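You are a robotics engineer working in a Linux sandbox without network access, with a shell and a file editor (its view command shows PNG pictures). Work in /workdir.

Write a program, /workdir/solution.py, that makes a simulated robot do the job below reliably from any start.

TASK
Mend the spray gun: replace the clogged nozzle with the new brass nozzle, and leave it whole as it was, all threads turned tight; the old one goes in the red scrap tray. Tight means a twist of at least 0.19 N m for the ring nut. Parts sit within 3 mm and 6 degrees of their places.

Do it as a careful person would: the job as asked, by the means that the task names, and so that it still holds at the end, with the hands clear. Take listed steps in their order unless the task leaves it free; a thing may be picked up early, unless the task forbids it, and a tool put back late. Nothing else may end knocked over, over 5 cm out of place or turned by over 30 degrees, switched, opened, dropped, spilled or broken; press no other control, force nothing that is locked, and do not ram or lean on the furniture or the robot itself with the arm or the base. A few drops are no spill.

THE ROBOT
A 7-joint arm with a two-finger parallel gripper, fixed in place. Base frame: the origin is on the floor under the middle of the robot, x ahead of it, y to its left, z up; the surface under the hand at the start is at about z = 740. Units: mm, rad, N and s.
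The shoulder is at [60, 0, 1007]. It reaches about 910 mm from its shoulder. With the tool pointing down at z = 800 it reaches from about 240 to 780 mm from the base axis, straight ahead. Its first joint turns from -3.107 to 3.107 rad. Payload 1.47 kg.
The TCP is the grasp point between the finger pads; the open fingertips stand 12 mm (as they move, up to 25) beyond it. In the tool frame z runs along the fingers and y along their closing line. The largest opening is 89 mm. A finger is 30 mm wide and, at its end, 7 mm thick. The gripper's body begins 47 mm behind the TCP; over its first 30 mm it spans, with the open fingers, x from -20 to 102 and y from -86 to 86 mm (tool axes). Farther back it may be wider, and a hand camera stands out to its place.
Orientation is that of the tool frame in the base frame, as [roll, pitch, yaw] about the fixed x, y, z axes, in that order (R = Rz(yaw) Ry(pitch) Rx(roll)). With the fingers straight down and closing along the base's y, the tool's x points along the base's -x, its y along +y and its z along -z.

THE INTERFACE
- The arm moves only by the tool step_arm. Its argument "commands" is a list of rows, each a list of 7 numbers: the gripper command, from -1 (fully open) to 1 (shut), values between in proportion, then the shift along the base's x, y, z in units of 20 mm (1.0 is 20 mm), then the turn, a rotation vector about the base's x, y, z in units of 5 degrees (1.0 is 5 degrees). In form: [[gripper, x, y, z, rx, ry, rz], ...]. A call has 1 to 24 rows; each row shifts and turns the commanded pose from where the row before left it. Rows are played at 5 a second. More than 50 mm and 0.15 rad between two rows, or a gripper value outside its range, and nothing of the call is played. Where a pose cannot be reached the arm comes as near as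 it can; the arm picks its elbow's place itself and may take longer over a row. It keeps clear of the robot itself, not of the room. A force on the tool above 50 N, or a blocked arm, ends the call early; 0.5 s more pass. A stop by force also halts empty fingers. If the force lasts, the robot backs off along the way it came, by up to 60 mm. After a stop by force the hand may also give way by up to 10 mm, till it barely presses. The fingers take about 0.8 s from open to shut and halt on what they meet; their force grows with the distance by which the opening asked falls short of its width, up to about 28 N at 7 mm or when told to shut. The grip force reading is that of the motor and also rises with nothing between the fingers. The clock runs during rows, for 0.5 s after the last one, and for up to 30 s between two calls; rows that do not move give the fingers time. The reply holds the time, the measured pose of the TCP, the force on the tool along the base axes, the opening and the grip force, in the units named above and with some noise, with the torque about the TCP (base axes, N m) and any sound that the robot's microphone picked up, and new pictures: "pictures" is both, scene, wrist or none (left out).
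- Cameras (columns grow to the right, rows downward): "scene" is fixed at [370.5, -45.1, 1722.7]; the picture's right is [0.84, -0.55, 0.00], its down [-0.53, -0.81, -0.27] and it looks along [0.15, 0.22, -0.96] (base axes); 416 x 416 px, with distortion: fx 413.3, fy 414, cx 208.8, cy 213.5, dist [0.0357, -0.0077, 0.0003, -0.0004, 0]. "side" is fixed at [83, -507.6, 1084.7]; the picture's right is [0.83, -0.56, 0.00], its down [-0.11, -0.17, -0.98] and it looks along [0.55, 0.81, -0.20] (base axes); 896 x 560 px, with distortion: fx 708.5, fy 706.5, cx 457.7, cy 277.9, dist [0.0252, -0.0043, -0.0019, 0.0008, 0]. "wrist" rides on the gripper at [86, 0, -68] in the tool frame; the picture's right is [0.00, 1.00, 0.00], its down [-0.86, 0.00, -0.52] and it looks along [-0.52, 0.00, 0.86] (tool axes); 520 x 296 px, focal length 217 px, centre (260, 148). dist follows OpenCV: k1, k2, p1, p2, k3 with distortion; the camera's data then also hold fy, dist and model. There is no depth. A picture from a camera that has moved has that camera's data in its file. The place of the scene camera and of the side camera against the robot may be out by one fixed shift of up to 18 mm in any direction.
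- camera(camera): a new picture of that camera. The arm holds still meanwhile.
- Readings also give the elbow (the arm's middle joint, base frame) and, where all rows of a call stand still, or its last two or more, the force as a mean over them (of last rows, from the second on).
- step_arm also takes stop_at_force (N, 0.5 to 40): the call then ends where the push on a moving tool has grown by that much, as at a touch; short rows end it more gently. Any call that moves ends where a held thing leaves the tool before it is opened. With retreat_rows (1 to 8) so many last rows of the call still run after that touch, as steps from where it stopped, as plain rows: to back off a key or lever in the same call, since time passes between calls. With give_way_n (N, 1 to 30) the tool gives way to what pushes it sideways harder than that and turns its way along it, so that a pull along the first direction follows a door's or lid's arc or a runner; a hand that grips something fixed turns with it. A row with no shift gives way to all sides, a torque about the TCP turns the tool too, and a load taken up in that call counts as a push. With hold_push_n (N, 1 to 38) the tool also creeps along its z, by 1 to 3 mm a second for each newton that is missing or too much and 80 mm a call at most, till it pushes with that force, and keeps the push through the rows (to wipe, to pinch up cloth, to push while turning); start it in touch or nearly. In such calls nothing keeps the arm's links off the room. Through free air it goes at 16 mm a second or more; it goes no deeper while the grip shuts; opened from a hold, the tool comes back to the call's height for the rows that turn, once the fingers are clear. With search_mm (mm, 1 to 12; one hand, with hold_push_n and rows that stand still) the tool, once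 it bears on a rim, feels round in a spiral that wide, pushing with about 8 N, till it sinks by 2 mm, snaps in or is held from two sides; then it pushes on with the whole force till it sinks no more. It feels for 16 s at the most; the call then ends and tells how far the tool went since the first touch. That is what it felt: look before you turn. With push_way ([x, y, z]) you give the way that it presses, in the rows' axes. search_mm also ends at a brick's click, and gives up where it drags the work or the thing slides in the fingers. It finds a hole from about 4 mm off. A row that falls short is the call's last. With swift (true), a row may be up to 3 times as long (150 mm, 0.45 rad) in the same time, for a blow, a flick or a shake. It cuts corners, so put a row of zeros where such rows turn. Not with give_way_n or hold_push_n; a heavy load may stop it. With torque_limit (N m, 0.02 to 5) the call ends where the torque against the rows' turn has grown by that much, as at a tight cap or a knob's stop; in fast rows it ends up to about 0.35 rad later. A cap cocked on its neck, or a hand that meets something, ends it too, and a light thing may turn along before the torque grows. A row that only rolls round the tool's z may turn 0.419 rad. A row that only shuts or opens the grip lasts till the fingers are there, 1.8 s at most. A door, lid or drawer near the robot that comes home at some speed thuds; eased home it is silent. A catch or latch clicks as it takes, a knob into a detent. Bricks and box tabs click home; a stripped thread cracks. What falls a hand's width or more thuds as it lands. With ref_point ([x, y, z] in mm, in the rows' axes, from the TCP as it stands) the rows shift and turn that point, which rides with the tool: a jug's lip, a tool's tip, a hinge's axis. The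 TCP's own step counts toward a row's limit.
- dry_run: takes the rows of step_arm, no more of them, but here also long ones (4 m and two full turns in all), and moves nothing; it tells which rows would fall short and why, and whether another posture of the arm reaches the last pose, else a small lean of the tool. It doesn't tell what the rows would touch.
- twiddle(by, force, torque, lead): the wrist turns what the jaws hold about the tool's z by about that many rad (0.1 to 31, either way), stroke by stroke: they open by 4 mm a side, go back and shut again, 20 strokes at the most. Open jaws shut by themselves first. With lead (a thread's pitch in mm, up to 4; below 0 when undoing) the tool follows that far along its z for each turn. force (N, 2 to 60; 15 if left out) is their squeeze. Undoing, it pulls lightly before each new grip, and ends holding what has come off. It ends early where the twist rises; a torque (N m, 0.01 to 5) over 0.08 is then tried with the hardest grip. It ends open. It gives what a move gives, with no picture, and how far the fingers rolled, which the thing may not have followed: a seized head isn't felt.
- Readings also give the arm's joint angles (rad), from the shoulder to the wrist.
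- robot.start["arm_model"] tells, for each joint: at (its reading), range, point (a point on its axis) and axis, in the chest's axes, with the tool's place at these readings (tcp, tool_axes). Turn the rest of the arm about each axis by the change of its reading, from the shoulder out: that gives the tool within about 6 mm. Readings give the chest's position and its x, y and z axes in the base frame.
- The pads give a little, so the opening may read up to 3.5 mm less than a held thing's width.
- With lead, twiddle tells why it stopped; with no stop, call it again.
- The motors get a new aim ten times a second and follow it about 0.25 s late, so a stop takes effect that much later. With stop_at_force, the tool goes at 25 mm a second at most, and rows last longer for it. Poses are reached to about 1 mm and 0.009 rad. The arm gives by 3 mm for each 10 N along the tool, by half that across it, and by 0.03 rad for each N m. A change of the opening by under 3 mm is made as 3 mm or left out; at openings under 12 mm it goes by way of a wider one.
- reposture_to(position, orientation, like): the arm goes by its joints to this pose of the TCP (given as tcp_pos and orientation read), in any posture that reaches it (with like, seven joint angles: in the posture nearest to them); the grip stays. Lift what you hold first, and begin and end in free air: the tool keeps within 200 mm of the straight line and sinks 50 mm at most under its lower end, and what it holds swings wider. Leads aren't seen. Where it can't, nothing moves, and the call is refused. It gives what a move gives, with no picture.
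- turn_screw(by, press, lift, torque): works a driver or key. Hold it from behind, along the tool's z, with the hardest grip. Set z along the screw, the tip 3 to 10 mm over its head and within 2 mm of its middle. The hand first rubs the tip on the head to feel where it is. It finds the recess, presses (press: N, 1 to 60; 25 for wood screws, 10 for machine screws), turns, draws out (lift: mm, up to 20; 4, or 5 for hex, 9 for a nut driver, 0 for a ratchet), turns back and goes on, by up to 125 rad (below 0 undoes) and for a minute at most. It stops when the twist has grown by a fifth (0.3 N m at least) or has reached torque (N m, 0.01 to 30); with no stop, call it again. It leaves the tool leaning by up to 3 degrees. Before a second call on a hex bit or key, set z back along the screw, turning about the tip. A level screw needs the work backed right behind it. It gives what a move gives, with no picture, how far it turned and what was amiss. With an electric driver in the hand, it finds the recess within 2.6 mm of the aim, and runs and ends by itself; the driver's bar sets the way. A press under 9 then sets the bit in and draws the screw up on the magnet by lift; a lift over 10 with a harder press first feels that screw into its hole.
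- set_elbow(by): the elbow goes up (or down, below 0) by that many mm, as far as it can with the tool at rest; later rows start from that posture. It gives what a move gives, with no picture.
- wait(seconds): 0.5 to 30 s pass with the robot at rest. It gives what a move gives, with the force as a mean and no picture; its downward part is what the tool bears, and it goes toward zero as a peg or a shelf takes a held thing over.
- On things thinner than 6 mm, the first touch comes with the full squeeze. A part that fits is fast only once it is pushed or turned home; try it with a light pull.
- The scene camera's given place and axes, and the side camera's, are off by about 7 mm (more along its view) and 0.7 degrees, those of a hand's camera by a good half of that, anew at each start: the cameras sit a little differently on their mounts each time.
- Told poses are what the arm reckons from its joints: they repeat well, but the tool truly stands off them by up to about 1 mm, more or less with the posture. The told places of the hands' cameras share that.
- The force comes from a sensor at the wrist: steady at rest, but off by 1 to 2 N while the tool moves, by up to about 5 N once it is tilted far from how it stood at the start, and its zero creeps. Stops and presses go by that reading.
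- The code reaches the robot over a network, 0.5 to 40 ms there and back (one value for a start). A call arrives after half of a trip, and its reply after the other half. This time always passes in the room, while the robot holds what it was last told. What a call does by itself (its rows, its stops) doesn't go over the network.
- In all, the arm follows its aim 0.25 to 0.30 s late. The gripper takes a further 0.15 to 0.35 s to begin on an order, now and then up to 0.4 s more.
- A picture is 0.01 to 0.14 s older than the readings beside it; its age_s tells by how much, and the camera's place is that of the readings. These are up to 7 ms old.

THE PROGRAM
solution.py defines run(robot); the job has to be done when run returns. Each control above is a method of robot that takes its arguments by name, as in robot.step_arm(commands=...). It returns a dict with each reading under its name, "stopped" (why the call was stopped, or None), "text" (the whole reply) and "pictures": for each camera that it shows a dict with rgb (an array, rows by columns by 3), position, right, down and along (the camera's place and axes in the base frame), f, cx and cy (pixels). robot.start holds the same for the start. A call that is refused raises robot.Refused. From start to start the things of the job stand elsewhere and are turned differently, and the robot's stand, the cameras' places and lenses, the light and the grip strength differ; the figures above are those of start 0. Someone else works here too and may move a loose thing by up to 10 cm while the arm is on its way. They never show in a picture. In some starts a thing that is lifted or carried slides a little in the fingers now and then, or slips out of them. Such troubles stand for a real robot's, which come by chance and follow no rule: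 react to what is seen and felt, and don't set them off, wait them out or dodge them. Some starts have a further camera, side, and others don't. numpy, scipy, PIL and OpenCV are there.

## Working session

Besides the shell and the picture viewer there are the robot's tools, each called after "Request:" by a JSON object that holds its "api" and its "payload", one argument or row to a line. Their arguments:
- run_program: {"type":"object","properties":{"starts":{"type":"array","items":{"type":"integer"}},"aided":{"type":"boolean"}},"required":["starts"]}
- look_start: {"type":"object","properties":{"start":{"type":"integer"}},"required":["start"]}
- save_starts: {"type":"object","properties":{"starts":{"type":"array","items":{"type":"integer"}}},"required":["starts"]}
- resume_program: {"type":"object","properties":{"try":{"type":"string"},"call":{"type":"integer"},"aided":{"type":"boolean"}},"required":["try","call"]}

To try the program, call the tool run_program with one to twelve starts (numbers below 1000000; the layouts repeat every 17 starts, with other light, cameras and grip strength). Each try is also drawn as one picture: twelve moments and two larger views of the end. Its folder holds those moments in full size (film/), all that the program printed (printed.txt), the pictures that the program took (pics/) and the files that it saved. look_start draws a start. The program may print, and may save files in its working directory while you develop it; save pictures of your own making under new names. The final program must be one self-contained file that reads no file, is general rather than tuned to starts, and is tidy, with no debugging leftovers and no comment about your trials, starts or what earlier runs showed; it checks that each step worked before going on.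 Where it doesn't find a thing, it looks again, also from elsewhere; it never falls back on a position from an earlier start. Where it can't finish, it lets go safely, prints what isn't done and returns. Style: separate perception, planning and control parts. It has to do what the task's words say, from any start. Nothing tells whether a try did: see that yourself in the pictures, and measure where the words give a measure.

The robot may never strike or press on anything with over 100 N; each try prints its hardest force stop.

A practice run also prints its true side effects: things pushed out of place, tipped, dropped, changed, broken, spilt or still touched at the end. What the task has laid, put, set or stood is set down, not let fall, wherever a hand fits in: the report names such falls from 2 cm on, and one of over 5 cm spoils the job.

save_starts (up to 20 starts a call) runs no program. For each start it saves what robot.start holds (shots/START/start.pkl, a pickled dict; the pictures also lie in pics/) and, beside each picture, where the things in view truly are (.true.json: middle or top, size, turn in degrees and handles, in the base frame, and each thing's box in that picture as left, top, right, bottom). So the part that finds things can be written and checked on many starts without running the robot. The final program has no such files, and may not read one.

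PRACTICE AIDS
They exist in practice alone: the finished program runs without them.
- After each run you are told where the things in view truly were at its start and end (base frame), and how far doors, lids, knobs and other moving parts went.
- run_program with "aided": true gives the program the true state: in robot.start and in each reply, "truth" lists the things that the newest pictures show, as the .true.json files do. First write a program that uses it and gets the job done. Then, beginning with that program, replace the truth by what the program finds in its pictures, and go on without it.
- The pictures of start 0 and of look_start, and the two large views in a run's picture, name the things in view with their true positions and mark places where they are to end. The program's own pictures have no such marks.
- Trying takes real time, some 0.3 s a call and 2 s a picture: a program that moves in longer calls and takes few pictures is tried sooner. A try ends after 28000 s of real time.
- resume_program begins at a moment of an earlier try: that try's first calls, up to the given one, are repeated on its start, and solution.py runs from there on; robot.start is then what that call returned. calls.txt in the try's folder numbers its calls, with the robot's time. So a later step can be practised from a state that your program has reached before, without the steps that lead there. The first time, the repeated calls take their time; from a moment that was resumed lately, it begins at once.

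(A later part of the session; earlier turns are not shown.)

```bash
cd /workdir && ls && wc -l src/*.py && cat src/50_job.py
```

```text
__pycache__
dev
pics
runs
shots
solution.py
src
start0
  132 src/00_head.py
  146 src/10_models.py
  103 src/11_things.py
  117 src/20_view.py
  137 src/21_calib.py
  119 src/22_fit.py
  165 src/23_find.py
  351 src/30_plan.py
  138 src/40_arm.py
  577 src/50_job.py
 1985 total
# ============================================================================
# The job
# ============================================================================

TRIES = 10
STROKE = 4.0          # the turn of one stroke on the ring nut
SNUG = 0.12           # the twist that tells that the ring nut has met its seat
TIGHT = 0.30          # the twist that it is given
TIGHT_ENOUGH = 0.22   # the least that counts, with a margin for the sensor


class Mishap(Exception):
    """A step went wrong in a way that can be put right."""


def persevere(step, *arguments):
    """Does a step, and again after each mishap."""
    for _ in range(TRIES):
        try:
            return step(*arguments)
        except Mishap as mishap:
            print(f"{mishap}; putting that right")
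    raise Trouble("one step went wrong too often")


class Job:
    def __init__(self, robot):
        self.arm = Arm(robot)
        self.site = Site()
        self.load = None
        self.hints = {}          # for parts whose place isn't known: spots to look at first
        self.last_seen = {}
        self.first_views = []    # the bench as it was at the start
        self.scrapped = False
        self.whole = self.tight = True

    # -- getting about ---------------------------------------------------------

    def travel(self, goal):
        arm = self.arm
        if arm.is_tangled():
            self.climb()
        arrived = arm.move(*self.site.route(arm.aim, arm.roll, goal, arm.width, self.load))
        self.check_hold()
        if not arrived or np.linalg.norm(arm.tool.p - goal.p) > 12:
            self.rise()
            raise Mishap("the hand didn't get to its place")
        arm.settle()

    def rise(self, by=HOVER):
        self.arm.move(within_reach(backed_off(self.arm.aim, by)), step=15)
        self.check_hold()

    def climb(self):
        """Takes the hand high above everything on the bench, where a tangled arm has room to unwind."""
        arm, level = self.arm, self.site.level
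        arm.move(within_reach(Pose(at_height(arm.aim.p, max(arm.aim.p[2], level + 290)), arm.aim.R)))
        if arm.is_tangled():
            arm.move(hand_at(at_height(SHOULDER + 400 * heading(azimuth(arm.aim.p)), level + 380), roll_of(arm.aim)))
            arm.untangle()
        self.check_hold()

    def check_hold(self):
        if self.load and not self.arm.holds(self.load.grasp.width):
            self.let_go("has slipped out")

    def let_go(self, why):
        """Opens the jaws and gives up the load, which then has to be looked for."""
        lost, self.load = self.load, None
        self.hints[lost.part] = [at_height(self.arm.tool.p, self.site.level)]
        self.arm.open(lost.grasp.opening)
        raise Mishap(f"the {lost.part.name} {why}")

    # -- finding things --------------------------------------------------------

    def views_from(self, poses):
        """Pictures from poses high above everything on the bench."""
        views = []
        for pose in poses:
            if not views or self.arm.is_tangled():
                self.climb()
            self.arm.move(pose)
            views.append(self.arm.look())
        return views

    def survey(self, centre):
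        return self.views_from(survey_poses(centre, self.site.level, math.copysign(1, self.arm.roll)))

    def survey_centres(self, first):
        """Where to survey: around `first`, then to its left and right, and further round."""
        return [SHOULDER + radius_of(first) * heading(np.clip(azimuth(first) + aside, -1.4, 1.4))
                for aside in (0, 0.45, -0.45, 0.9, -0.9)]

    def get_bearings(self):
        """Calibrates the hand camera, maps the bench, and finds the gun and the tray."""
        arm, site = self.arm, self.site
        arm.raise_elbow()
        sightings = [find_gun([view], site.level) for view in (arm.look(), arm.overview())]
        sighting = max(filter(None, sightings), key=lambda fit: fit.support, default=None)
        for centre in self.survey_centres(sighting.pose.p if sighting else arm.tool.p):
            views = self.survey(centre)
            try:
                arm.mount, site.bench.level, points = calibrate(views, centre, site.level)
            except Trouble as trouble:
                print(f"{trouble}; looking from elsewhere")
                continue
            site.bench.extend(views, points)
            self.first_views += views
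            fits = find_gun(views, site.level), find_tray(views, site.bench), find_board(views, site.bench)
            site.gun, site.tray, site.board = (fit.pose if fit else old for fit, old
                                               in zip(fits, (site.gun, site.tray, site.board)))
            if site.gun and site.tray:
                break
        else:
            raise Trouble("the spray gun and the scrap tray weren't both found")
        site.map_open_bench()
        self.hints[NEW_NOZZLE] = site.unexplained(part_spots(NEW_NOZZLE, views, site.bench), NEW_NOZZLE)[:3]
        side = math.copysign(1, arm.roll)
        close = [self.look_at_gun(side * roll) for roll in (2.0, 0.4, -1.2)]
        arm.mount, site.bench.level, _ = calibrate(views + close, centre, site.level)
        site.gun = Pose(at_height(site.gun.p, site.level), site.gun.R)
        site.gun = fit_model(gun_with(site.mounted), site.gun, close, freedom((4, 4, 1), (0, 0, 0.05)), reach=5).pose
        dbg("calib", arm.mount.p, site.level, site.gun.p)

    def look_at_gun(self, roll):
        """Brings the hand over the gun's head and measures where the gun stands.  Returns the picture."""
        arm, site = self.arm, self.site
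        for _ in range(TRIES):
            self.travel(within_reach(hand_at(site.gun.p + HEAD_HOVER * UP, roll)))
            view = arm.look()
            arm.zero_force()
            self.check_hold()
            screens = [(self.load.part.model, arm.tool * self.load.pose)] if self.load else []
            fit = fit_model(gun_with(site.mounted), site.gun, [view], SLIDING, reach=6, screens=screens)
            dbg("gun", fit.pose.p, fit.pose.p - site.gun.p, round(math.degrees(fit.pose.yaw), 1), round(fit.support, 2))
            if fit.support < 0.33:
                self.search_gun(view)
            else:
                moved, site.gun = flat_distance(fit.pose.p, site.gun.p), fit.pose
                if moved < 4:
                    return view
        raise Trouble("the spray gun doesn't stay where it is seen")

    def search_gun(self, view):
        print("the spray gun isn't where it was; looking for it")
        site = self.site
        views = itertools.chain([[view]], map(self.survey, self.survey_centres(site.gun.p)))
        fit = next(filter(None, (find_gun(some, site.gun.p[2]) for some in views)), None)
        if fit is None:
            raise Trouble("the spray gun can't be found")
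        site.gun = fit.pose

    def look_at_tray(self):
        """Brings the hand over the tray and measures where it stands.  Returns the picture."""
        arm, site = self.arm, self.site
        for _ in range(TRIES):
            self.travel(within_reach(hand_at(site.tray.p + 120 * UP, np.clip(arm.roll, -1.5, 1.5))))
            view = arm.look()
            self.check_hold()
            surveys = map(self.survey, self.survey_centres(site.tray.p))
            fits = (find_tray(views, site.bench) for views in itertools.chain([[view]], surveys))
            fit = next(filter(None, fits), None)
            dbg("tray", fit and (fit.pose.p - site.tray.p, round(fit.support, 2)))
            if fit is None:
                break
            moved, site.tray = flat_distance(fit.pose.p, site.tray.p), fit.pose
            if moved < 10:
                return view
        raise Trouble("the scrap tray can't be found")

    def two_views(self, spot, first):
        """Pictures of a spot from two sides, the `first` roll and another, from as near as there is room."""
        arm, site = self.arm, self.site
        for height in (105, 150, 230, 290):
            tools = [within_reach(hand_at(spot + height * UP, roll))
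                     for roll in (first, first - math.copysign(1.7, first))]
            rooms = np.array([site.room(tool, arm.width) for tool in line_of_poses(tools[0], first, tools[1], 30, 0.2)])
            if rooms[:, 0].min() > 12 and rooms[:, 1].max() < 40:
                break
        views = []
        for tool in tools:
            self.travel(tool)
            views.append(arm.look())
        return views

    def examine(self, part, spot):
        """Looks closely at a spot.  Returns the part's pose if it lies there or near by."""
        site = self.site
        for _ in range(3):
            views = self.two_views(spot, np.clip(self.arm.roll, -1.9, 1.9))
            board = find_board(views, site.bench)
            site.board = board.pose if board else site.board
            fits = (find_part(part, spots, views, site.things(part)) for spots in site.places_near(spot, part, views))
            fit = next(filter(None, fits), None)
            dbg("examine", part.name, spot, fit and round(fit.support, 2))
            if fit is None or flat_distance(part.middle(fit.pose), spot) < 35:
                break
            spot = at_height(part.middle(fit.pose), site.level)
        return fit and fit.pose

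    def examine_head(self, *parts):
        """The poses of these parts on the gun's head; None for one that isn't there."""
        site = self.site
        views = self.two_views(at_height(site.gun.p, site.gun.p[2] + HEAD_HOVER - 105), site.handle_roll())
        screens = [(part.model, part.on_gun(site.gun)) for part in parts]
        site.gun = fit_model(GUN, site.gun, views, SLIDING, reach=6, screens=screens).pose
        fits = [find_on_head(part, site.gun, views, site.things(part)) for part in parts]
        for part, fit in zip(parts, fits): dbg("head", part.name, site.gun.p, fit and (fit.pose.p - part.on_gun(site.gun).p, round(math.degrees(fit.pose.lean), 1), round(math.degrees(wrap(fit.pose.yaw - site.gun.yaw)), 1), round(fit.support, 2)))
        return [fit and fit.pose for fit in fits]

    def likely_spots(self, part, hints):
        """Spots to look at for a part, as they come up.  The old nozzle shows only as a change on the bench."""
        site = self.site
        yield from hints
        if part is OLD_NOZZLE:
            for _ in range(2):
                in_tray = find_scrap(self.look_at_tray(), site.tray)
                yield from [] if in_tray is None else [in_tray]
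                views = self.views_from([view.tool for view in self.first_views])
                views = [mark_changes(view, first, site.level) for view, first in zip(views, self.first_views)]
                yield from site.unexplained(part_spots(part, views, site.bench), part)[:6]
        else:
            for centre in self.survey_centres(hints[0] if hints else site.gun.p):
                yield from site.unexplained(part_spots(part, self.survey(centre), site.bench), part)[:4]

    def locate(self, part):
        """Finds a loose part, wherever it has got to."""
        site, hints = self.site, self.hints.get(part, [])
        near_head = site.has_place_for(part) and any(flat_distance(spot, site.gun.p) < 130 for spot in hints)
        pose = self.examine_head(part)[0] if near_head else None
        pose = pose or next(filter(None, (self.examine(part, spot) for spot in self.likely_spots(part, hints))), None)
        if pose is None:
            raise Trouble(f"the {part.name} can't be found")
        if part.keyed and part in self.last_seen and pose.R[:, 0] @ self.last_seen[part].R[:, 0] < 0:
            pose = pose * Pose.upright((0, 0, 0), math.pi)
        site.loose[part] = pose
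        dbg("located", part.name, part.middle(pose), round(math.degrees(pose.lean), 1), round(math.degrees(bearing(pose.axis))))

    def forget(self, part):
        """Keeps a part's place as no more than a hint."""
        self.last_seen[part] = self.site.loose.pop(part)
        self.hints[part] = [at_height(part.middle(self.last_seen[part]), self.site.level)]

    # -- taking and setting down -----------------------------------------------

    def grip(self, part, pose, grasp):
        """Goes in to a grasp, shuts the jaws and checks that the part is between them."""
        arm, tool = self.arm, grasp.tool
        start = arm.aim
        arm.move(backed_off(tool, min(36.0, (tool.p - start.p) @ tool.axis)), step=15)
        if arm.feel(tool, force=4.0):
            if (tool.p - arm.tool.p) @ tool.axis > 3:
                arm.move(start, step=10)
                raise Mishap(f"the fingers met something on the way to the {part.name}")
            arm.move(backed_off(arm.aim, 1.5))
        in_hand = arm.tool.inverse() * pose
        arm.shut()
        if not arm.holds(grasp.width):
            arm.open(grasp.opening)
            arm.move(start, step=10)
            raise Mishap(f"the jaws didn't shut on the {part.name}")
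        self.load = Load(part, in_hand.shifted([0, -part.middle(in_hand)[1], 0]), grasp)

    def draw_off(self, part):
        """Lifts a held part straight off the gun's head, giving way where it binds."""
        arm, start, top = self.arm, self.arm.tool.p[2], self.site.gun.p[2] + HEAD_HOVER
        for _ in range(4):
            arm.comply()
            bound = arm.feel(Pose(at_height(arm.aim.p, top), arm.aim.R), force=5.0)
            self.check_hold()
            if not bound or arm.tool.p[2] > top - 8:
                return
            if part is RING and arm.tool.p[2] < start + 1.0:
                self.unscrew()
        arm.comply()
        self.let_go("is stuck on the gun")

    def pick_loose(self, part, grasp):
        """Takes a loose part, after a last look from just behind the grasp."""
        arm, site = self.arm, self.site
        pose = site.loose[part]
        arm.open(grasp.opening)
        site.failed.append(grasp.tool)
        self.travel(within_reach(backed_off(grasp.tool, HOVER)))
        fit = find_again(part, pose, arm.look(), site.things(part))
        self.forget(part)
        shift = fit and part.middle(fit.pose) - part.middle(pose)
        dbg("pick", grasp.kind, part.name, shift if fit else np.zeros(3), fit and round(fit.support, 2), round(roll_of(grasp.tool), 2), round(math.degrees(yaw_and_tilt(grasp.tool.R)[1])), grasp.opening, np.array(site.room(grasp.tool, grasp.opening, part)))
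        if fit is None or np.linalg.norm(shift) > 5:
            raise Mishap(f"the {part.name} isn't where it was")
        arm.zero_force()
        self.grip(part, fit.pose, dataclasses.replace(grasp, tool=grasp.tool.shifted(shift)))
        site.failed.pop()
        if site.is_on_head(pose):
            self.draw_off(part)
        else:
            self.rise()

    def pick_from_gun(self, part):
        arm, site = self.arm, self.site
        roll = -STROKE / 2 if part is RING else site.handle_roll()
        arm.open(part.width + OPENING)
        self.look_at_gun(roll)
        pose = part.on_gun(site.gun)
        if part is not RING:
            site.mounted.remove(part)
            site.loose[part] = pose
            self.forget(part)
        self.grip(part, pose, Grasp(hand_at(pose.p + part.hold * UP, roll), part.width))
        if part is RING:
            self.unscrew()
            site.mounted.remove(part)
        self.draw_off(part)

    def pick(self, part, to_fit=False):
        """Takes a part from wherever it is.  One that is `to_fit` is first moved and stood up as need be."""
        arm, site = self.arm, self.site
        if self.load and to_fit and self.load.grasp.kind != "axial":
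            self.park()
        if self.load:
            return
        if part in site.mounted:
            return self.pick_from_gun(part)
        for _ in range(TRIES):
            if part not in site.loose:
                self.locate(part)
            pose = site.loose[part]
            grasp = site.grasp(part, pose, arm.roll, to_fit)
            if grasp is None:
                raise Trouble(f"there is no room to take the {part.name}")
            self.pick_loose(part, grasp)
            if grasp.kind == "axial" or not to_fit:
                return
            self.park(quarter_turned(pose.R, grasp.tool) if grasp.kind == "turning" else None)
            self.forget(part)
        raise Trouble(f"the {part.name} can't be stood up")

    def set_down(self, way, level):
        """Lowers the held part till it stands on the level, lets go of it and backs off."""
        arm, site, tool, part = self.arm, self.site, way.tool, self.load.part
        site.failed.append(tool)
        self.travel(tool.shifted(30 * UP))
        touched = arm.feel(tool.shifted(-8 * UP))
        self.check_hold()
        dbg("set down", part.name, touched, arm.tool.p - tool.p, round(roll_of(tool), 2), round(math.degrees(yaw_and_tilt(tool.R)[1])))
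        if not touched or arm.tool.p[2] > tool.p[2] + 20:
            arm.move(tool.shifted(HOVER * UP), step=15)
            raise Mishap(f"the {part.name} didn't come to stand where it should")
        site.failed.pop()
        pose = arm.tool * self.load.pose
        site.loose[part] = part.resting(righted(pose.R) if is_upright(pose) else pose.R,
                                        at_height(part.middle(pose), level))
        self.load = None
        arm.open(way.opening)
        self.rise()

    def park(self, axes=None):
        """Sets the held part down on a free spot on the robot's side, as it is held or with the given axes."""
        arm, site = self.arm, self.site
        if axes is None:
            held = arm.tool * self.load.pose
            axes = righted(held.R) if is_upright(held) else held.R
        near = arm.tool.p - 80 * heading(azimuth(arm.tool.p))
        self.set_down(site.parking(self.load, axes, near, arm.roll), site.level)

    # -- the ring nut ----------------------------------------------------------

    def regrip(self, back):
        self.arm.open(RING.width + 10)
        self.arm.spin(back)
        self.arm.shut()

    def unscrew(self):
        """Undoes the ring nut stroke by stroke, till a light pull lifts it."""
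        arm = self.arm
        for _ in range(14):
            arm.comply()
            arm.spin(STROKE / 2 - arm.roll, lead=PITCH)
            arm.comply()
            top, height = arm.aim, arm.tool.p[2]
            dbg("unscrew", arm.tool.p, arm.force)
            arm.feel(top.shifted(7 * UP), force=4.0)
            if arm.tool.p[2] > height + 1.5:
                return
            self.check_hold()
            arm.move(top)
            self.regrip(-STROKE)
        raise Trouble("the ring nut doesn't come off")

    def screw_on(self):
        """Runs the ring nut down its thread.  Returns whether it turned far enough before it got snug."""
        arm, turned = self.arm, 0.0
        for _ in range(12):
            arm.comply(push=2.0)
            before = arm.roll
            free = arm.spin(-STROKE / 2 - before, rate=0.3 if turned < 14 else 0.14, lead=PITCH, torque_limit=SNUG)
            turned += before - arm.roll
            dbg("screw", arm.tool.p, arm.force, round(arm.twist, 2), round(turned, 2), arm.reply["stopped"])
            if not free:
                return turned > 0.7 * math.tau * RING.entry / PITCH
            arm.comply()
            self.regrip(STROKE)
        return False

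    def tighten(self):
        """Turns the snug ring nut on in small steps, pressing the gun on the bench.  Returns the twist reached."""
        arm, most = self.arm, 0.0
        if arm.roll < 0.6 - STROKE / 2:
            self.regrip(1.0)
        arm.comply(push=5.0)
        for _ in range(20):
            arm.spin(-0.04)
            arm.rest()
            most = max(most, arm.twist)
            dbg("tight", round(arm.twist, 2), round(roll_of(arm.tool), 3), arm.force, arm.width)
            if most > TIGHT - 0.015:
                break
        return most

    # -- the steps of the job --------------------------------------------------

    def take_off(self, part):
        """Takes a part off the gun and puts it on the bench."""
        site = self.site
        if not (self.load or part in site.mounted):
            self.locate(part)
            if not site.is_on_head(site.loose[part]):
                return
        self.pick(part)
        self.park()

    def scrap(self):
        """Sets the old nozzle down in the middle of the tray."""
        arm, site = self.arm, self.site
        self.pick(OLD_NOZZLE)
        held = arm.tool * self.load.pose
        self.look_at_tray()
        way = next(site.set_downs(self.load, held.R, site.tray.p + TRAY_FLOOR * UP, arm.roll), None)
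        if way is None:
            self.park()
            raise Mishap("the old nozzle doesn't go into the tray as it is held")
        self.set_down(way, site.level + TRAY_FLOOR)
        self.scrapped = True

    def check_scrap(self):
        """Sees that the old nozzle is in the tray, and puts it there if it isn't."""
        if not self.scrapped:
            self.scrap()
        if find_scrap(self.look_at_tray(), self.site.tray) is None:
            self.scrapped = False
            self.site.loose.pop(OLD_NOZZLE, None)
            raise Mishap("the old nozzle isn't in the tray")

    def dispose(self):
        """Gets rid of the old nozzle.  Once it is off the gun, the mending goes on even if it can't be taken up."""
        site = self.site
        try:
            persevere(self.check_scrap)
        except Trouble as trouble:
            if self.load or site.has_place_for(OLD_NOZZLE) and self.examine_head(OLD_NOZZLE)[0]:
                raise
            print(trouble)
            self.scrapped = find_scrap(self.look_at_tray(), site.tray) is not None

    def measure_hold(self, view):
        """Measures how the held part sits in the jaws.  Returns whether it could."""
        fit = find_in_jaws(self.load.part, self.load.pose, view)
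        dbg("hold", self.load.part.name, self.load.pose.p, fit and ((view.tool.inverse() * fit.pose).p, round(math.degrees(wrap(fit.pose.yaw - (view.tool * self.load.pose).yaw)), 1), round(fit.support, 2)))
        if fit:
            self.load.pose = view.tool.inverse() * fit.pose
        return fit is not None

    def set_on(self, roll):
        """Lowers the held part onto the gun's head, feeling for its place.  Returns whether it got there."""
        arm, site, part = self.arm, self.site, self.load.part
        top = arm.aim.p[2]
        tool = site.seating(self.load, roll).shifted(part.entry * UP)
        arm.move(Pose(at_height(tool.p, top), tool.R))
        for _ in range(4):
            for _ in range(2):
                touched = arm.feel(Pose(at_height(arm.aim.p, tool.p[2] - 5), arm.aim.R))
                self.check_hold()
                if arm.tool.p[2] < tool.p[2] + 2.5:
                    break
            dbg("set on", part.name, touched, arm.tool.p - tool.p, arm.force)
            if arm.tool.p[2] > tool.p[2] + 2.5:
                arm.search()
                self.check_hold()
                dbg("search", arm.tool.p - tool.p, arm.force, arm.reply["stopped"])
            self.measure_hold(arm.look())
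            tool = site.seating(self.load, roll).shifted(part.entry * UP)
            if touched and arm.tool.p[2] < tool.p[2] + 2.5:
                return True
        return False

    def install(self, part):
        """Puts a part on the gun's head and sees that it sits right."""
        arm, site = self.arm, self.site
        self.pick(part, to_fit=True)
        roll = roll_of(site.seating(self.load, STROKE / 2 if part is RING else np.clip(arm.roll, -0.6, 0.6)))
        if not (self.measure_hold(self.look_at_gun(roll)) and self.set_on(roll)):
            self.draw_off(part)
            self.park()
            self.forget(part)
            raise Mishap(f"the {part.name} didn't go on")
        if part is RING:
            self.tight = self.screw_on() and self.tighten() >= TIGHT_ENOUGH
        arm.comply()
        self.load = None
        arm.open(part.width + OPENING)
        site.mounted.append(part)
        if part is RING:
            return
        pose, = self.examine_head(part)
        if not (pose and site.is_seated(part, pose, 2.5)):
            site.mounted.remove(part)
            site.loose[part] = pose or part.on_gun(site.gun)
            if pose is None:
                self.forget(part)
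            raise Mishap(f"the {part.name} doesn't sit right")

    def check_head(self):
        """Sees whether the cap and the ring nut sit right."""
        poses = self.examine_head(CAP, RING)
        self.whole = all(pose and self.site.is_seated(part, pose, 4.5) for part, pose in zip((CAP, RING), poses))

    def open_head(self):
        self.tight = self.whole = False
        persevere(self.take_off, RING)
        persevere(self.take_off, CAP)

    def close_head(self):
        persevere(self.install, CAP)
        persevere(self.install, RING)
        persevere(self.check_head)

    def mend(self):
        persevere(self.get_bearings)
        persevere(self.locate, NEW_NOZZLE)
        self.open_head()
        self.dispose()
        persevere(self.install, NEW_NOZZLE)
        self.close_head()
        for _ in range(2):
            if not (self.whole and self.tight):
                print("the head isn't whole and tight; opening it again")
                self.open_head()
                self.close_head()
        self.dispose()

    def leave(self):
        """Sets down whatever is still held, and takes the hand clear."""
        arm = self.arm
        with contextlib.suppress(Trouble):
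            if self.load and self.load.part not in self.site.mounted:
                persevere(lambda: self.load and self.park())
        self.load = None
        arm.open(max(arm.width + OPENING, 50))
        self.climb()

    def undone(self):
        checks = {"the clogged nozzle isn't in the tray": self.scrapped,
                  "the brass nozzle isn't on the gun": NEW_NOZZLE in self.site.mounted,
                  "the air cap and the ring nut aren't both in place": self.whole,
                  "the ring nut isn't tight": self.tight}
        return [words for words, done in checks.items() if not done]


def run(robot):
    job = Job(robot)
    try:
        job.mend()
    except (Trouble, robot.Refused) as trouble:
        print(f"stopping: {trouble}")
    with contextlib.suppress(robot.Refused):
        job.leave()
    print("not done: " + "; ".join(job.undone()) if job.undone() else "the spray gun is mended")
```

```bash
cd /workdir && cat src/00_head.py src/11_things.py src/40_arm.py
```

```text
"""Mend the spray gun: swap its clogged nozzle for the new brass one.

The head comes apart from the top: ring nut (threaded), air cap (loose), nozzle
(a plain stem in a bore).  All places come from the cameras.  The hand camera is
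first calibrated on the bench top; solid models of the parts are then fitted to
its pictures.  Units are mm, rad, N and N m, in the robot's base frame.

Parts of this file: geometry, models, perception, planning, control, the job.
"""
import contextlib
import copy
import dataclasses
import functools
import itertools
import math
from dataclasses import dataclass

import cv2
import numpy as np
from scipy import ndimage, optimize
from scipy.spatial.transform import Rotation

# ============================================================================
# Geometry
# ============================================================================

UP = np.array([0.0, 0.0, 1.0])
SHOULDER = np.array([60.0, 0.0, 1007.0])


class Trouble(Exception):
    """A step can't be finished."""


def wrap(angle, period=2 * math.pi):
    return (angle + period / 2) % period - period / 2


def unit(vector):
    return vector / np.maximum(np.linalg.norm(vector, axis=-1, keepdims=True), 1e-9)


def heading(angle):
    return np.array([math.cos(angle), math.sin(angle), 0.0])


def bearing(vector):
    return math.atan2(vector[1], vector[0])


def turn(rotvec):
    return cv2.Rodrigues(np.asarray(rotvec, float))[0]


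def rotvec_of(matrix):
    return Rotation.from_matrix(matrix).as_rotvec()


def at_height(point, z):
    return np.array([point[0], point[1], z], float)


def flat_distance(a, b):
    return math.hypot(a[0] - b[0], a[1] - b[1])


def azimuth(point):
    return bearing(point - SHOULDER)


def radius_of(points):
    """The distance from the arm's upright axis."""
    return np.linalg.norm(np.asarray(points)[..., :2] - SHOULDER[:2], axis=-1)


@dataclass
class Pose:
    """A frame: its origin p and the matrix R whose columns are its axes."""
    p: np.ndarray
    R: np.ndarray

    @staticmethod
    def upright(p, yaw=0.0):
        return Pose(np.array(p, float), turn(yaw * UP))

    def apply(self, points):
        return np.asarray(points, float) @ self.R.T + self.p

    def undo(self, points):
        return (np.asarray(points, float) - self.p) @ self.R

    def __mul__(self, other):
        return Pose(self.apply(other.p), self.R @ other.R)

    def inverse(self):
        return Pose(-self.p @ self.R, self.R.T)

    def shifted(self, offset):
        return Pose(self.p + offset, self.R)

    @property
    def yaw(self):
        return bearing(self.R[:, 0])

    @property
    def axis(self):
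        return self.R[:, 2]

    @property
    def lean(self):
        """The angle between the frame's z axis and the vertical."""
        return math.acos(np.clip(self.R[2, 2], -1, 1))


def is_lying(pose):
    return abs(pose.axis[2]) < 0.7


def is_upright(pose):
    return pose.axis[2] >= 0.7


def tool_axes(yaw, tilt=0.0):
    """Fingers down and the camera's side towards `yaw`; `tilt` raises the camera's side."""
    return turn(yaw * UP) @ np.diag([1.0, -1.0, -1.0]) @ turn([0.0, tilt, 0.0])


def yaw_and_tilt(axes):
    yaw = math.atan2(axes[0, 1], -axes[1, 1])
    return yaw, math.atan2(axes[:, 2] @ heading(yaw), -axes[2, 2])


BENCH_GUESS = 740.0   # the bench's height until it is measured
HEAD_TOP = 156.0      # the face of the gun's head, above the bench
TRAY_FLOOR = 4.0
PITCH = 3.0           # of the ring nut's right-hand thread

# The gun's origin lies on the bench under the head's axis, and its x axis runs along the handle.
PLATE = Block("green", (40, 0, 8.9), (229, 103, 9.7))
GUN = Model("spray gun", [
    PLATE,
    Turned("plain", [(28.3, 14), (28.3, 40)]),
    Turned("plain", [(17.2, 40), (17.2, 92), (22.6, 104), (22.6, 132), (25, 136), (25, 142), (20.1, 142),
                     (20.1, HEAD_TOP)]),
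    Turned("plain", [(19.1, 15), (19.1, 62), (20.9, 62), (20.9, 66)],
           Pose(107.7 * UP, turn([0, -math.pi / 2, 0]))),
    Block("plain", (68.6, 0, 56.1), (115, 21.4, 32.7), pitch=0.192),
    Block("red", (60, 0, 102.9), (92, 16.2, 4.7), pitch=0.22)], spacing=4.0)
BORE = Model("bore", [Rim("black", 8.1, (0, 0, HEAD_TOP))])
AIR_INLET = Model("air inlet", [Block("brass", (140, 0, 42), (40, 20, 20))])

TRAY = Model("scrap tray", [Block("red", (0, 0, 12), (115, 96, 24))], spacing=5.0)
TRAY_SHELL = Model("scrap tray", [Block("red", (0, 0, TRAY_FLOOR / 2), (115, 96, TRAY_FLOOR)),
                                  *(Block("red", (side * 54.5, 0, 12), (6, 96, 24)) for side in (-1, 1)),
                                  *(Block("red", (0, side * 45, 12), (115, 6, 24)) for side in (-1, 1))])
BOARD = Model("spares board", [Block("plain", (0, 0, 4.3), (110, 80, 8.6)), Block("plain", (0, 0, 11.5), (90, 44, 23)),
                               Rim("black", 8.2, (25, 0, 23)), Rim("black", 8.2, (-25, 0, 23))], spacing=5.0)

NOZZLE_PROFILE = [(7.6, 0), (7.6, 10), (10.8, 11), (10.8, 24), (4.8, 36)]


@dataclass(eq=False)
class Part:
    """A part of the gun's head.  Its origin is the middle of its foot, its z axis points up on the gun."""
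    model: Model
    colour: str
    width: float          # across the jaws
    height: float
    seat: float           # the height of its foot above the bench when it sits on the gun
    bare: float           # how much of it stays free below the fingertips
    foot_room: float = 1.5  # the least that does
    entry: float = 0.0    # how far above its seat it comes to rest when it is only set on
    keyed: bool = False   # whether it has to be in line with the gun's handle

    @property
    def name(self):
        return self.model.name

    @property
    def hold(self):
        """The height of the TCP above its foot when it is held upright."""
        return self.bare + fingertip_reach(self.width)

    def middle(self, pose):
        return pose.apply(self.height / 2 * UP)

    def on_gun(self, gun):
        return gun.shifted(self.seat * UP)

    def lowest(self, pose):
        """The height of its lowest point."""
        rims = np.vstack([self.model.solids[0].profile, [4.0, self.height]])
        return pose.p[2] + (rims[:, 1] * math.cos(pose.lean) - rims[:, 0] * math.sin(pose.lean)).min()

    def resting(self, axes, spot):
        """Its pose with these axes when it rests on `spot`, with its middle straight above that."""
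        pose = Pose(spot - self.height / 2 * axes[:, 2], axes)
        return pose.shifted((spot[2] - self.lowest(pose)) * UP)


RING = Part(Model("ring nut", [Turned("black", [(27.4, 0.5), (27.4, 17), (25.6, 17.5), (25.6, 22)]),
                               Rim("plain", 25.7, (0, 0, 22)), Rim("plain", 17.4, (0, 0, 22)),
                               Rim("plain", 21.0, (0, 0, 0.5), facing=-1)], spacing=2.5),
            "black", width=55.5, height=22.0, seat=142.0, bare=2.0, entry=11.5)
CAP = Part(Model("air cap", [Turned("blue", [(19.6, 0), (19.6, 3.7), (16, 3.7), (16, 22), (15.6, 23.6)]),
                             Block("blue", (12.1, 0, 28.1), (5.1, 9.1, 14.2), fillet=1.4),
                             Block("blue", (-12.1, 0, 28.1), (5.1, 9.1, 14.2), fillet=1.4),
                             Rim("plain", 15.7, (0, 0, 23.6)), Rim("plain", 8.1, (0, 0, 23.6)),
                             Rim("plain", 11.4, (0, 0, 0), facing=-1)]),
           "blue", width=32.5, height=36.0, seat=HEAD_TOP, bare=7.0, foot_room=5.0, keyed=True)
OLD_NOZZLE = Part(Model("clogged nozzle", [Turned("beige", NOZZLE_PROFILE), Rim("plain", 4.9, (0, 0, 36))], 1.5),
                  "changed", width=22.0, height=36.0, seat=144.0, bare=14.0)
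NEW_NOZZLE = Part(Model("brass nozzle", [Turned("brass", NOZZLE_PROFILE), Rim("plain", 4.9, (0, 0, 36)),
                                         Rim("plain", 2.8, (0, 0, 36))], spacing=1.5),
                  "brass", width=22.0, height=36.0, seat=144.0, bare=14.0)


def gun_with(parts):
    """The gun with these parts on its head."""
    shown = [part for part in parts if part in (CAP, RING) or CAP not in parts]
    solids = [solid.raised(part.seat) for part in shown for solid in part.model.solids]
    return Model(GUN.name, GUN.solids + (solids or BORE.solids), GUN.spacing)


def fingertip_reach(width):
    """How far the fingertips stand beyond the TCP at this opening; they swing on 55 mm links."""
    return math.sqrt(55.0 ** 2 - (width / 2 - 9.0) ** 2) - 29.8


def fingers(width):
    tip = fingertip_reach(width)
    return Model("fingers", [Block("black", (0, side * (width / 2 + thick / 2), tip - back - 20), (30, thick, 40))
                             for side in (-1, 1) for thick, back in ((8, 0), (13, 15), (34, 42))])


# ============================================================================
# Control
# ============================================================================

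GIVE = np.array([0.2, 0.2, 0.3])   # how far the arm gives for each newton


class Arm:
    """Moves the hand through absolute poses, and keeps the latest readings."""

    def __init__(self, robot):
        self.robot = robot
        self.jaws = -1.0
        self.mount = Pose.upright((0, 0, 0))
        self.tare = np.zeros(4)
        self.read(robot.start)
        self.aim = self.tool

    def read(self, reply):
        self.reply = reply
        axes = Rotation.from_euler("xyz", reply["orientation"]).as_matrix()
        self.tool = Pose(np.array(reply["tcp_pos"], float), axes)
        self.force = np.array(reply["force"], float) - self.tare[:3]
        self.twist = reply["moment"][2] - self.tare[3]
        self.width = reply["width"]

    @property
    def roll(self):
        """The hand's turn from the outward direction, counted on past half a turn as the wrist is."""
        roll, wrist = roll_of(self.aim), -self.reply["joint angles"][6]
        return roll if abs(roll) < 2.6 else wrist + wrap(roll - wrist)

    def rows(self, poses):
        return [[self.jaws, *((new.p - old.p) / 20).tolist(), *(np.degrees(rotvec_of(new.R @ old.R.T)) / 5).tolist()]
                for old, new in zip([self.aim, *poses], poses)]

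    def play(self, poses, **options):
        """Goes through the poses, one row each, in whole tenths of a mm.  Returns whether it got to the last."""
        poses = [Pose(self.aim.p + np.round(pose.p - self.aim.p, 1), pose.R) for pose in poses]
        for first in range(0, len(poses), 24):
            batch = poses[first:first + 24]
            self.read(self.robot.step_arm(commands=self.rows(batch), **options))
            if self.reply["stopped"] or "out of reach" in self.reply["text"]:
                self.aim = self.tool
                return False
            self.aim = batch[-1]
        return True

    def move(self, *goals, step=32.0, **options):
        poses, roll = [self.aim], self.roll
        for goal in goals:
            poses += line_of_poses(poses[-1], roll, goal, step, 0.14)
            roll = roll_of(goal)
        return self.play(poses[1:], **options)

    def feel(self, goal, force=3.0):
        """Moves slowly till the goal or a touch.  Returns whether it touched."""
        start, way = self.aim.p, unit(goal.p - self.aim.p)
        touched = not self.move(goal, step=3.0, stop_at_force=force)
        if touched:
            self.aim = Pose(start + way * ((self.tool.p - start) @ way), goal.R)
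        return touched

    def is_at(self, pose):
        return np.linalg.norm(self.tool.p - pose.p) < 1.6 and np.linalg.norm(rotvec_of(pose.R @ self.tool.R.T)) < 0.02

    def settle(self):
        """In free air, makes up for what is left between the aim and the hand's place."""
        goal = self.aim
        if not self.is_at(goal):
            self.rest()
        if not self.is_at(goal):
            dbg("SETTLE", self.tool.p - goal.p, np.degrees(rotvec_of(goal.R @ self.tool.R.T)))
            self.aim = self.tool
            self.play([goal])

    def search(self):
        """Feels round in a spiral, pushing lightly, till the held part sinks into its place."""
        if self.play([self.aim] * 2, hold_push_n=5, search_mm=6, push_way=[0, 0, -1]):
            self.aim = self.tool.shifted(-GIVE * self.force * UP)

    def zero_force(self):
        self.tare = self.tare + [*self.force, self.twist]
        self.read(self.reply)

    def comply(self, push=0.0):
        """Goes along with something fixed that the jaws hold, till it only presses down on it with `push`."""
        excess = self.force - push * UP
        if np.linalg.norm(excess) > 2.0:
            self.play([self.aim.shifted(GIVE * excess)])

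    def spin(self, angle, rate=0.4, lead=0.0, **options):
        """Turns the hand about the vertical, anticlockwise from above, and rises by `lead` for each turn."""
        count = math.ceil(abs(angle) / rate)
        return self.play([Pose(self.aim.p + lead * part / math.tau * UP, turn(part * UP) @ self.aim.R)
                          for part in np.arange(1, count + 1) * angle / count], **options)

    def open(self, width):
        jaws = float(np.clip(1 - 2 * width / 89, -1, 1))
        if jaws != self.jaws:
            self.jaws = jaws
            self.play([self.aim])

    def shut(self):
        self.open(0)

    def holds(self, width):
        return self.jaws == 1 and self.reply["finger_force"] > 8 and abs(self.width - width) < 0.12 * width + 2

    def rest(self):
        """Stands still, for steady readings."""
        self.play([self.aim] * 2)

    def look(self):
        self.play([self.aim], pictures="wrist")
        return View(self.reply["pictures"]["wrist"], self.tool, self.width).remount(self.mount)

    def overview(self):
        return View(self.robot.camera(camera="scene")["pictures"]["scene"])

    def is_tangled(self):
        """Whether the shoulder or the forearm has wound round, which brings joints near their ends."""
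        joints = self.reply["joint angles"]
        return abs(joints[2]) > 1.5 or abs(joints[4]) > 1.7

    def untangle(self):
        """Goes back to the plain posture with the elbow up.  The hand swings about meanwhile."""
        like = [azimuth(self.tool.p), 0.0, 0.0, 1.7, 0.0, 1.7, -roll_of(self.tool)]
        with contextlib.suppress(self.robot.Refused):
            self.read(self.robot.reposture_to(position=self.reply["tcp_pos"], orientation=self.reply["orientation"],
                                              like=like))
            self.aim = self.tool
        dbg("untangled", self.reply["joint angles"])

    def raise_elbow(self):
        self.read(self.robot.set_elbow(by=150))
```

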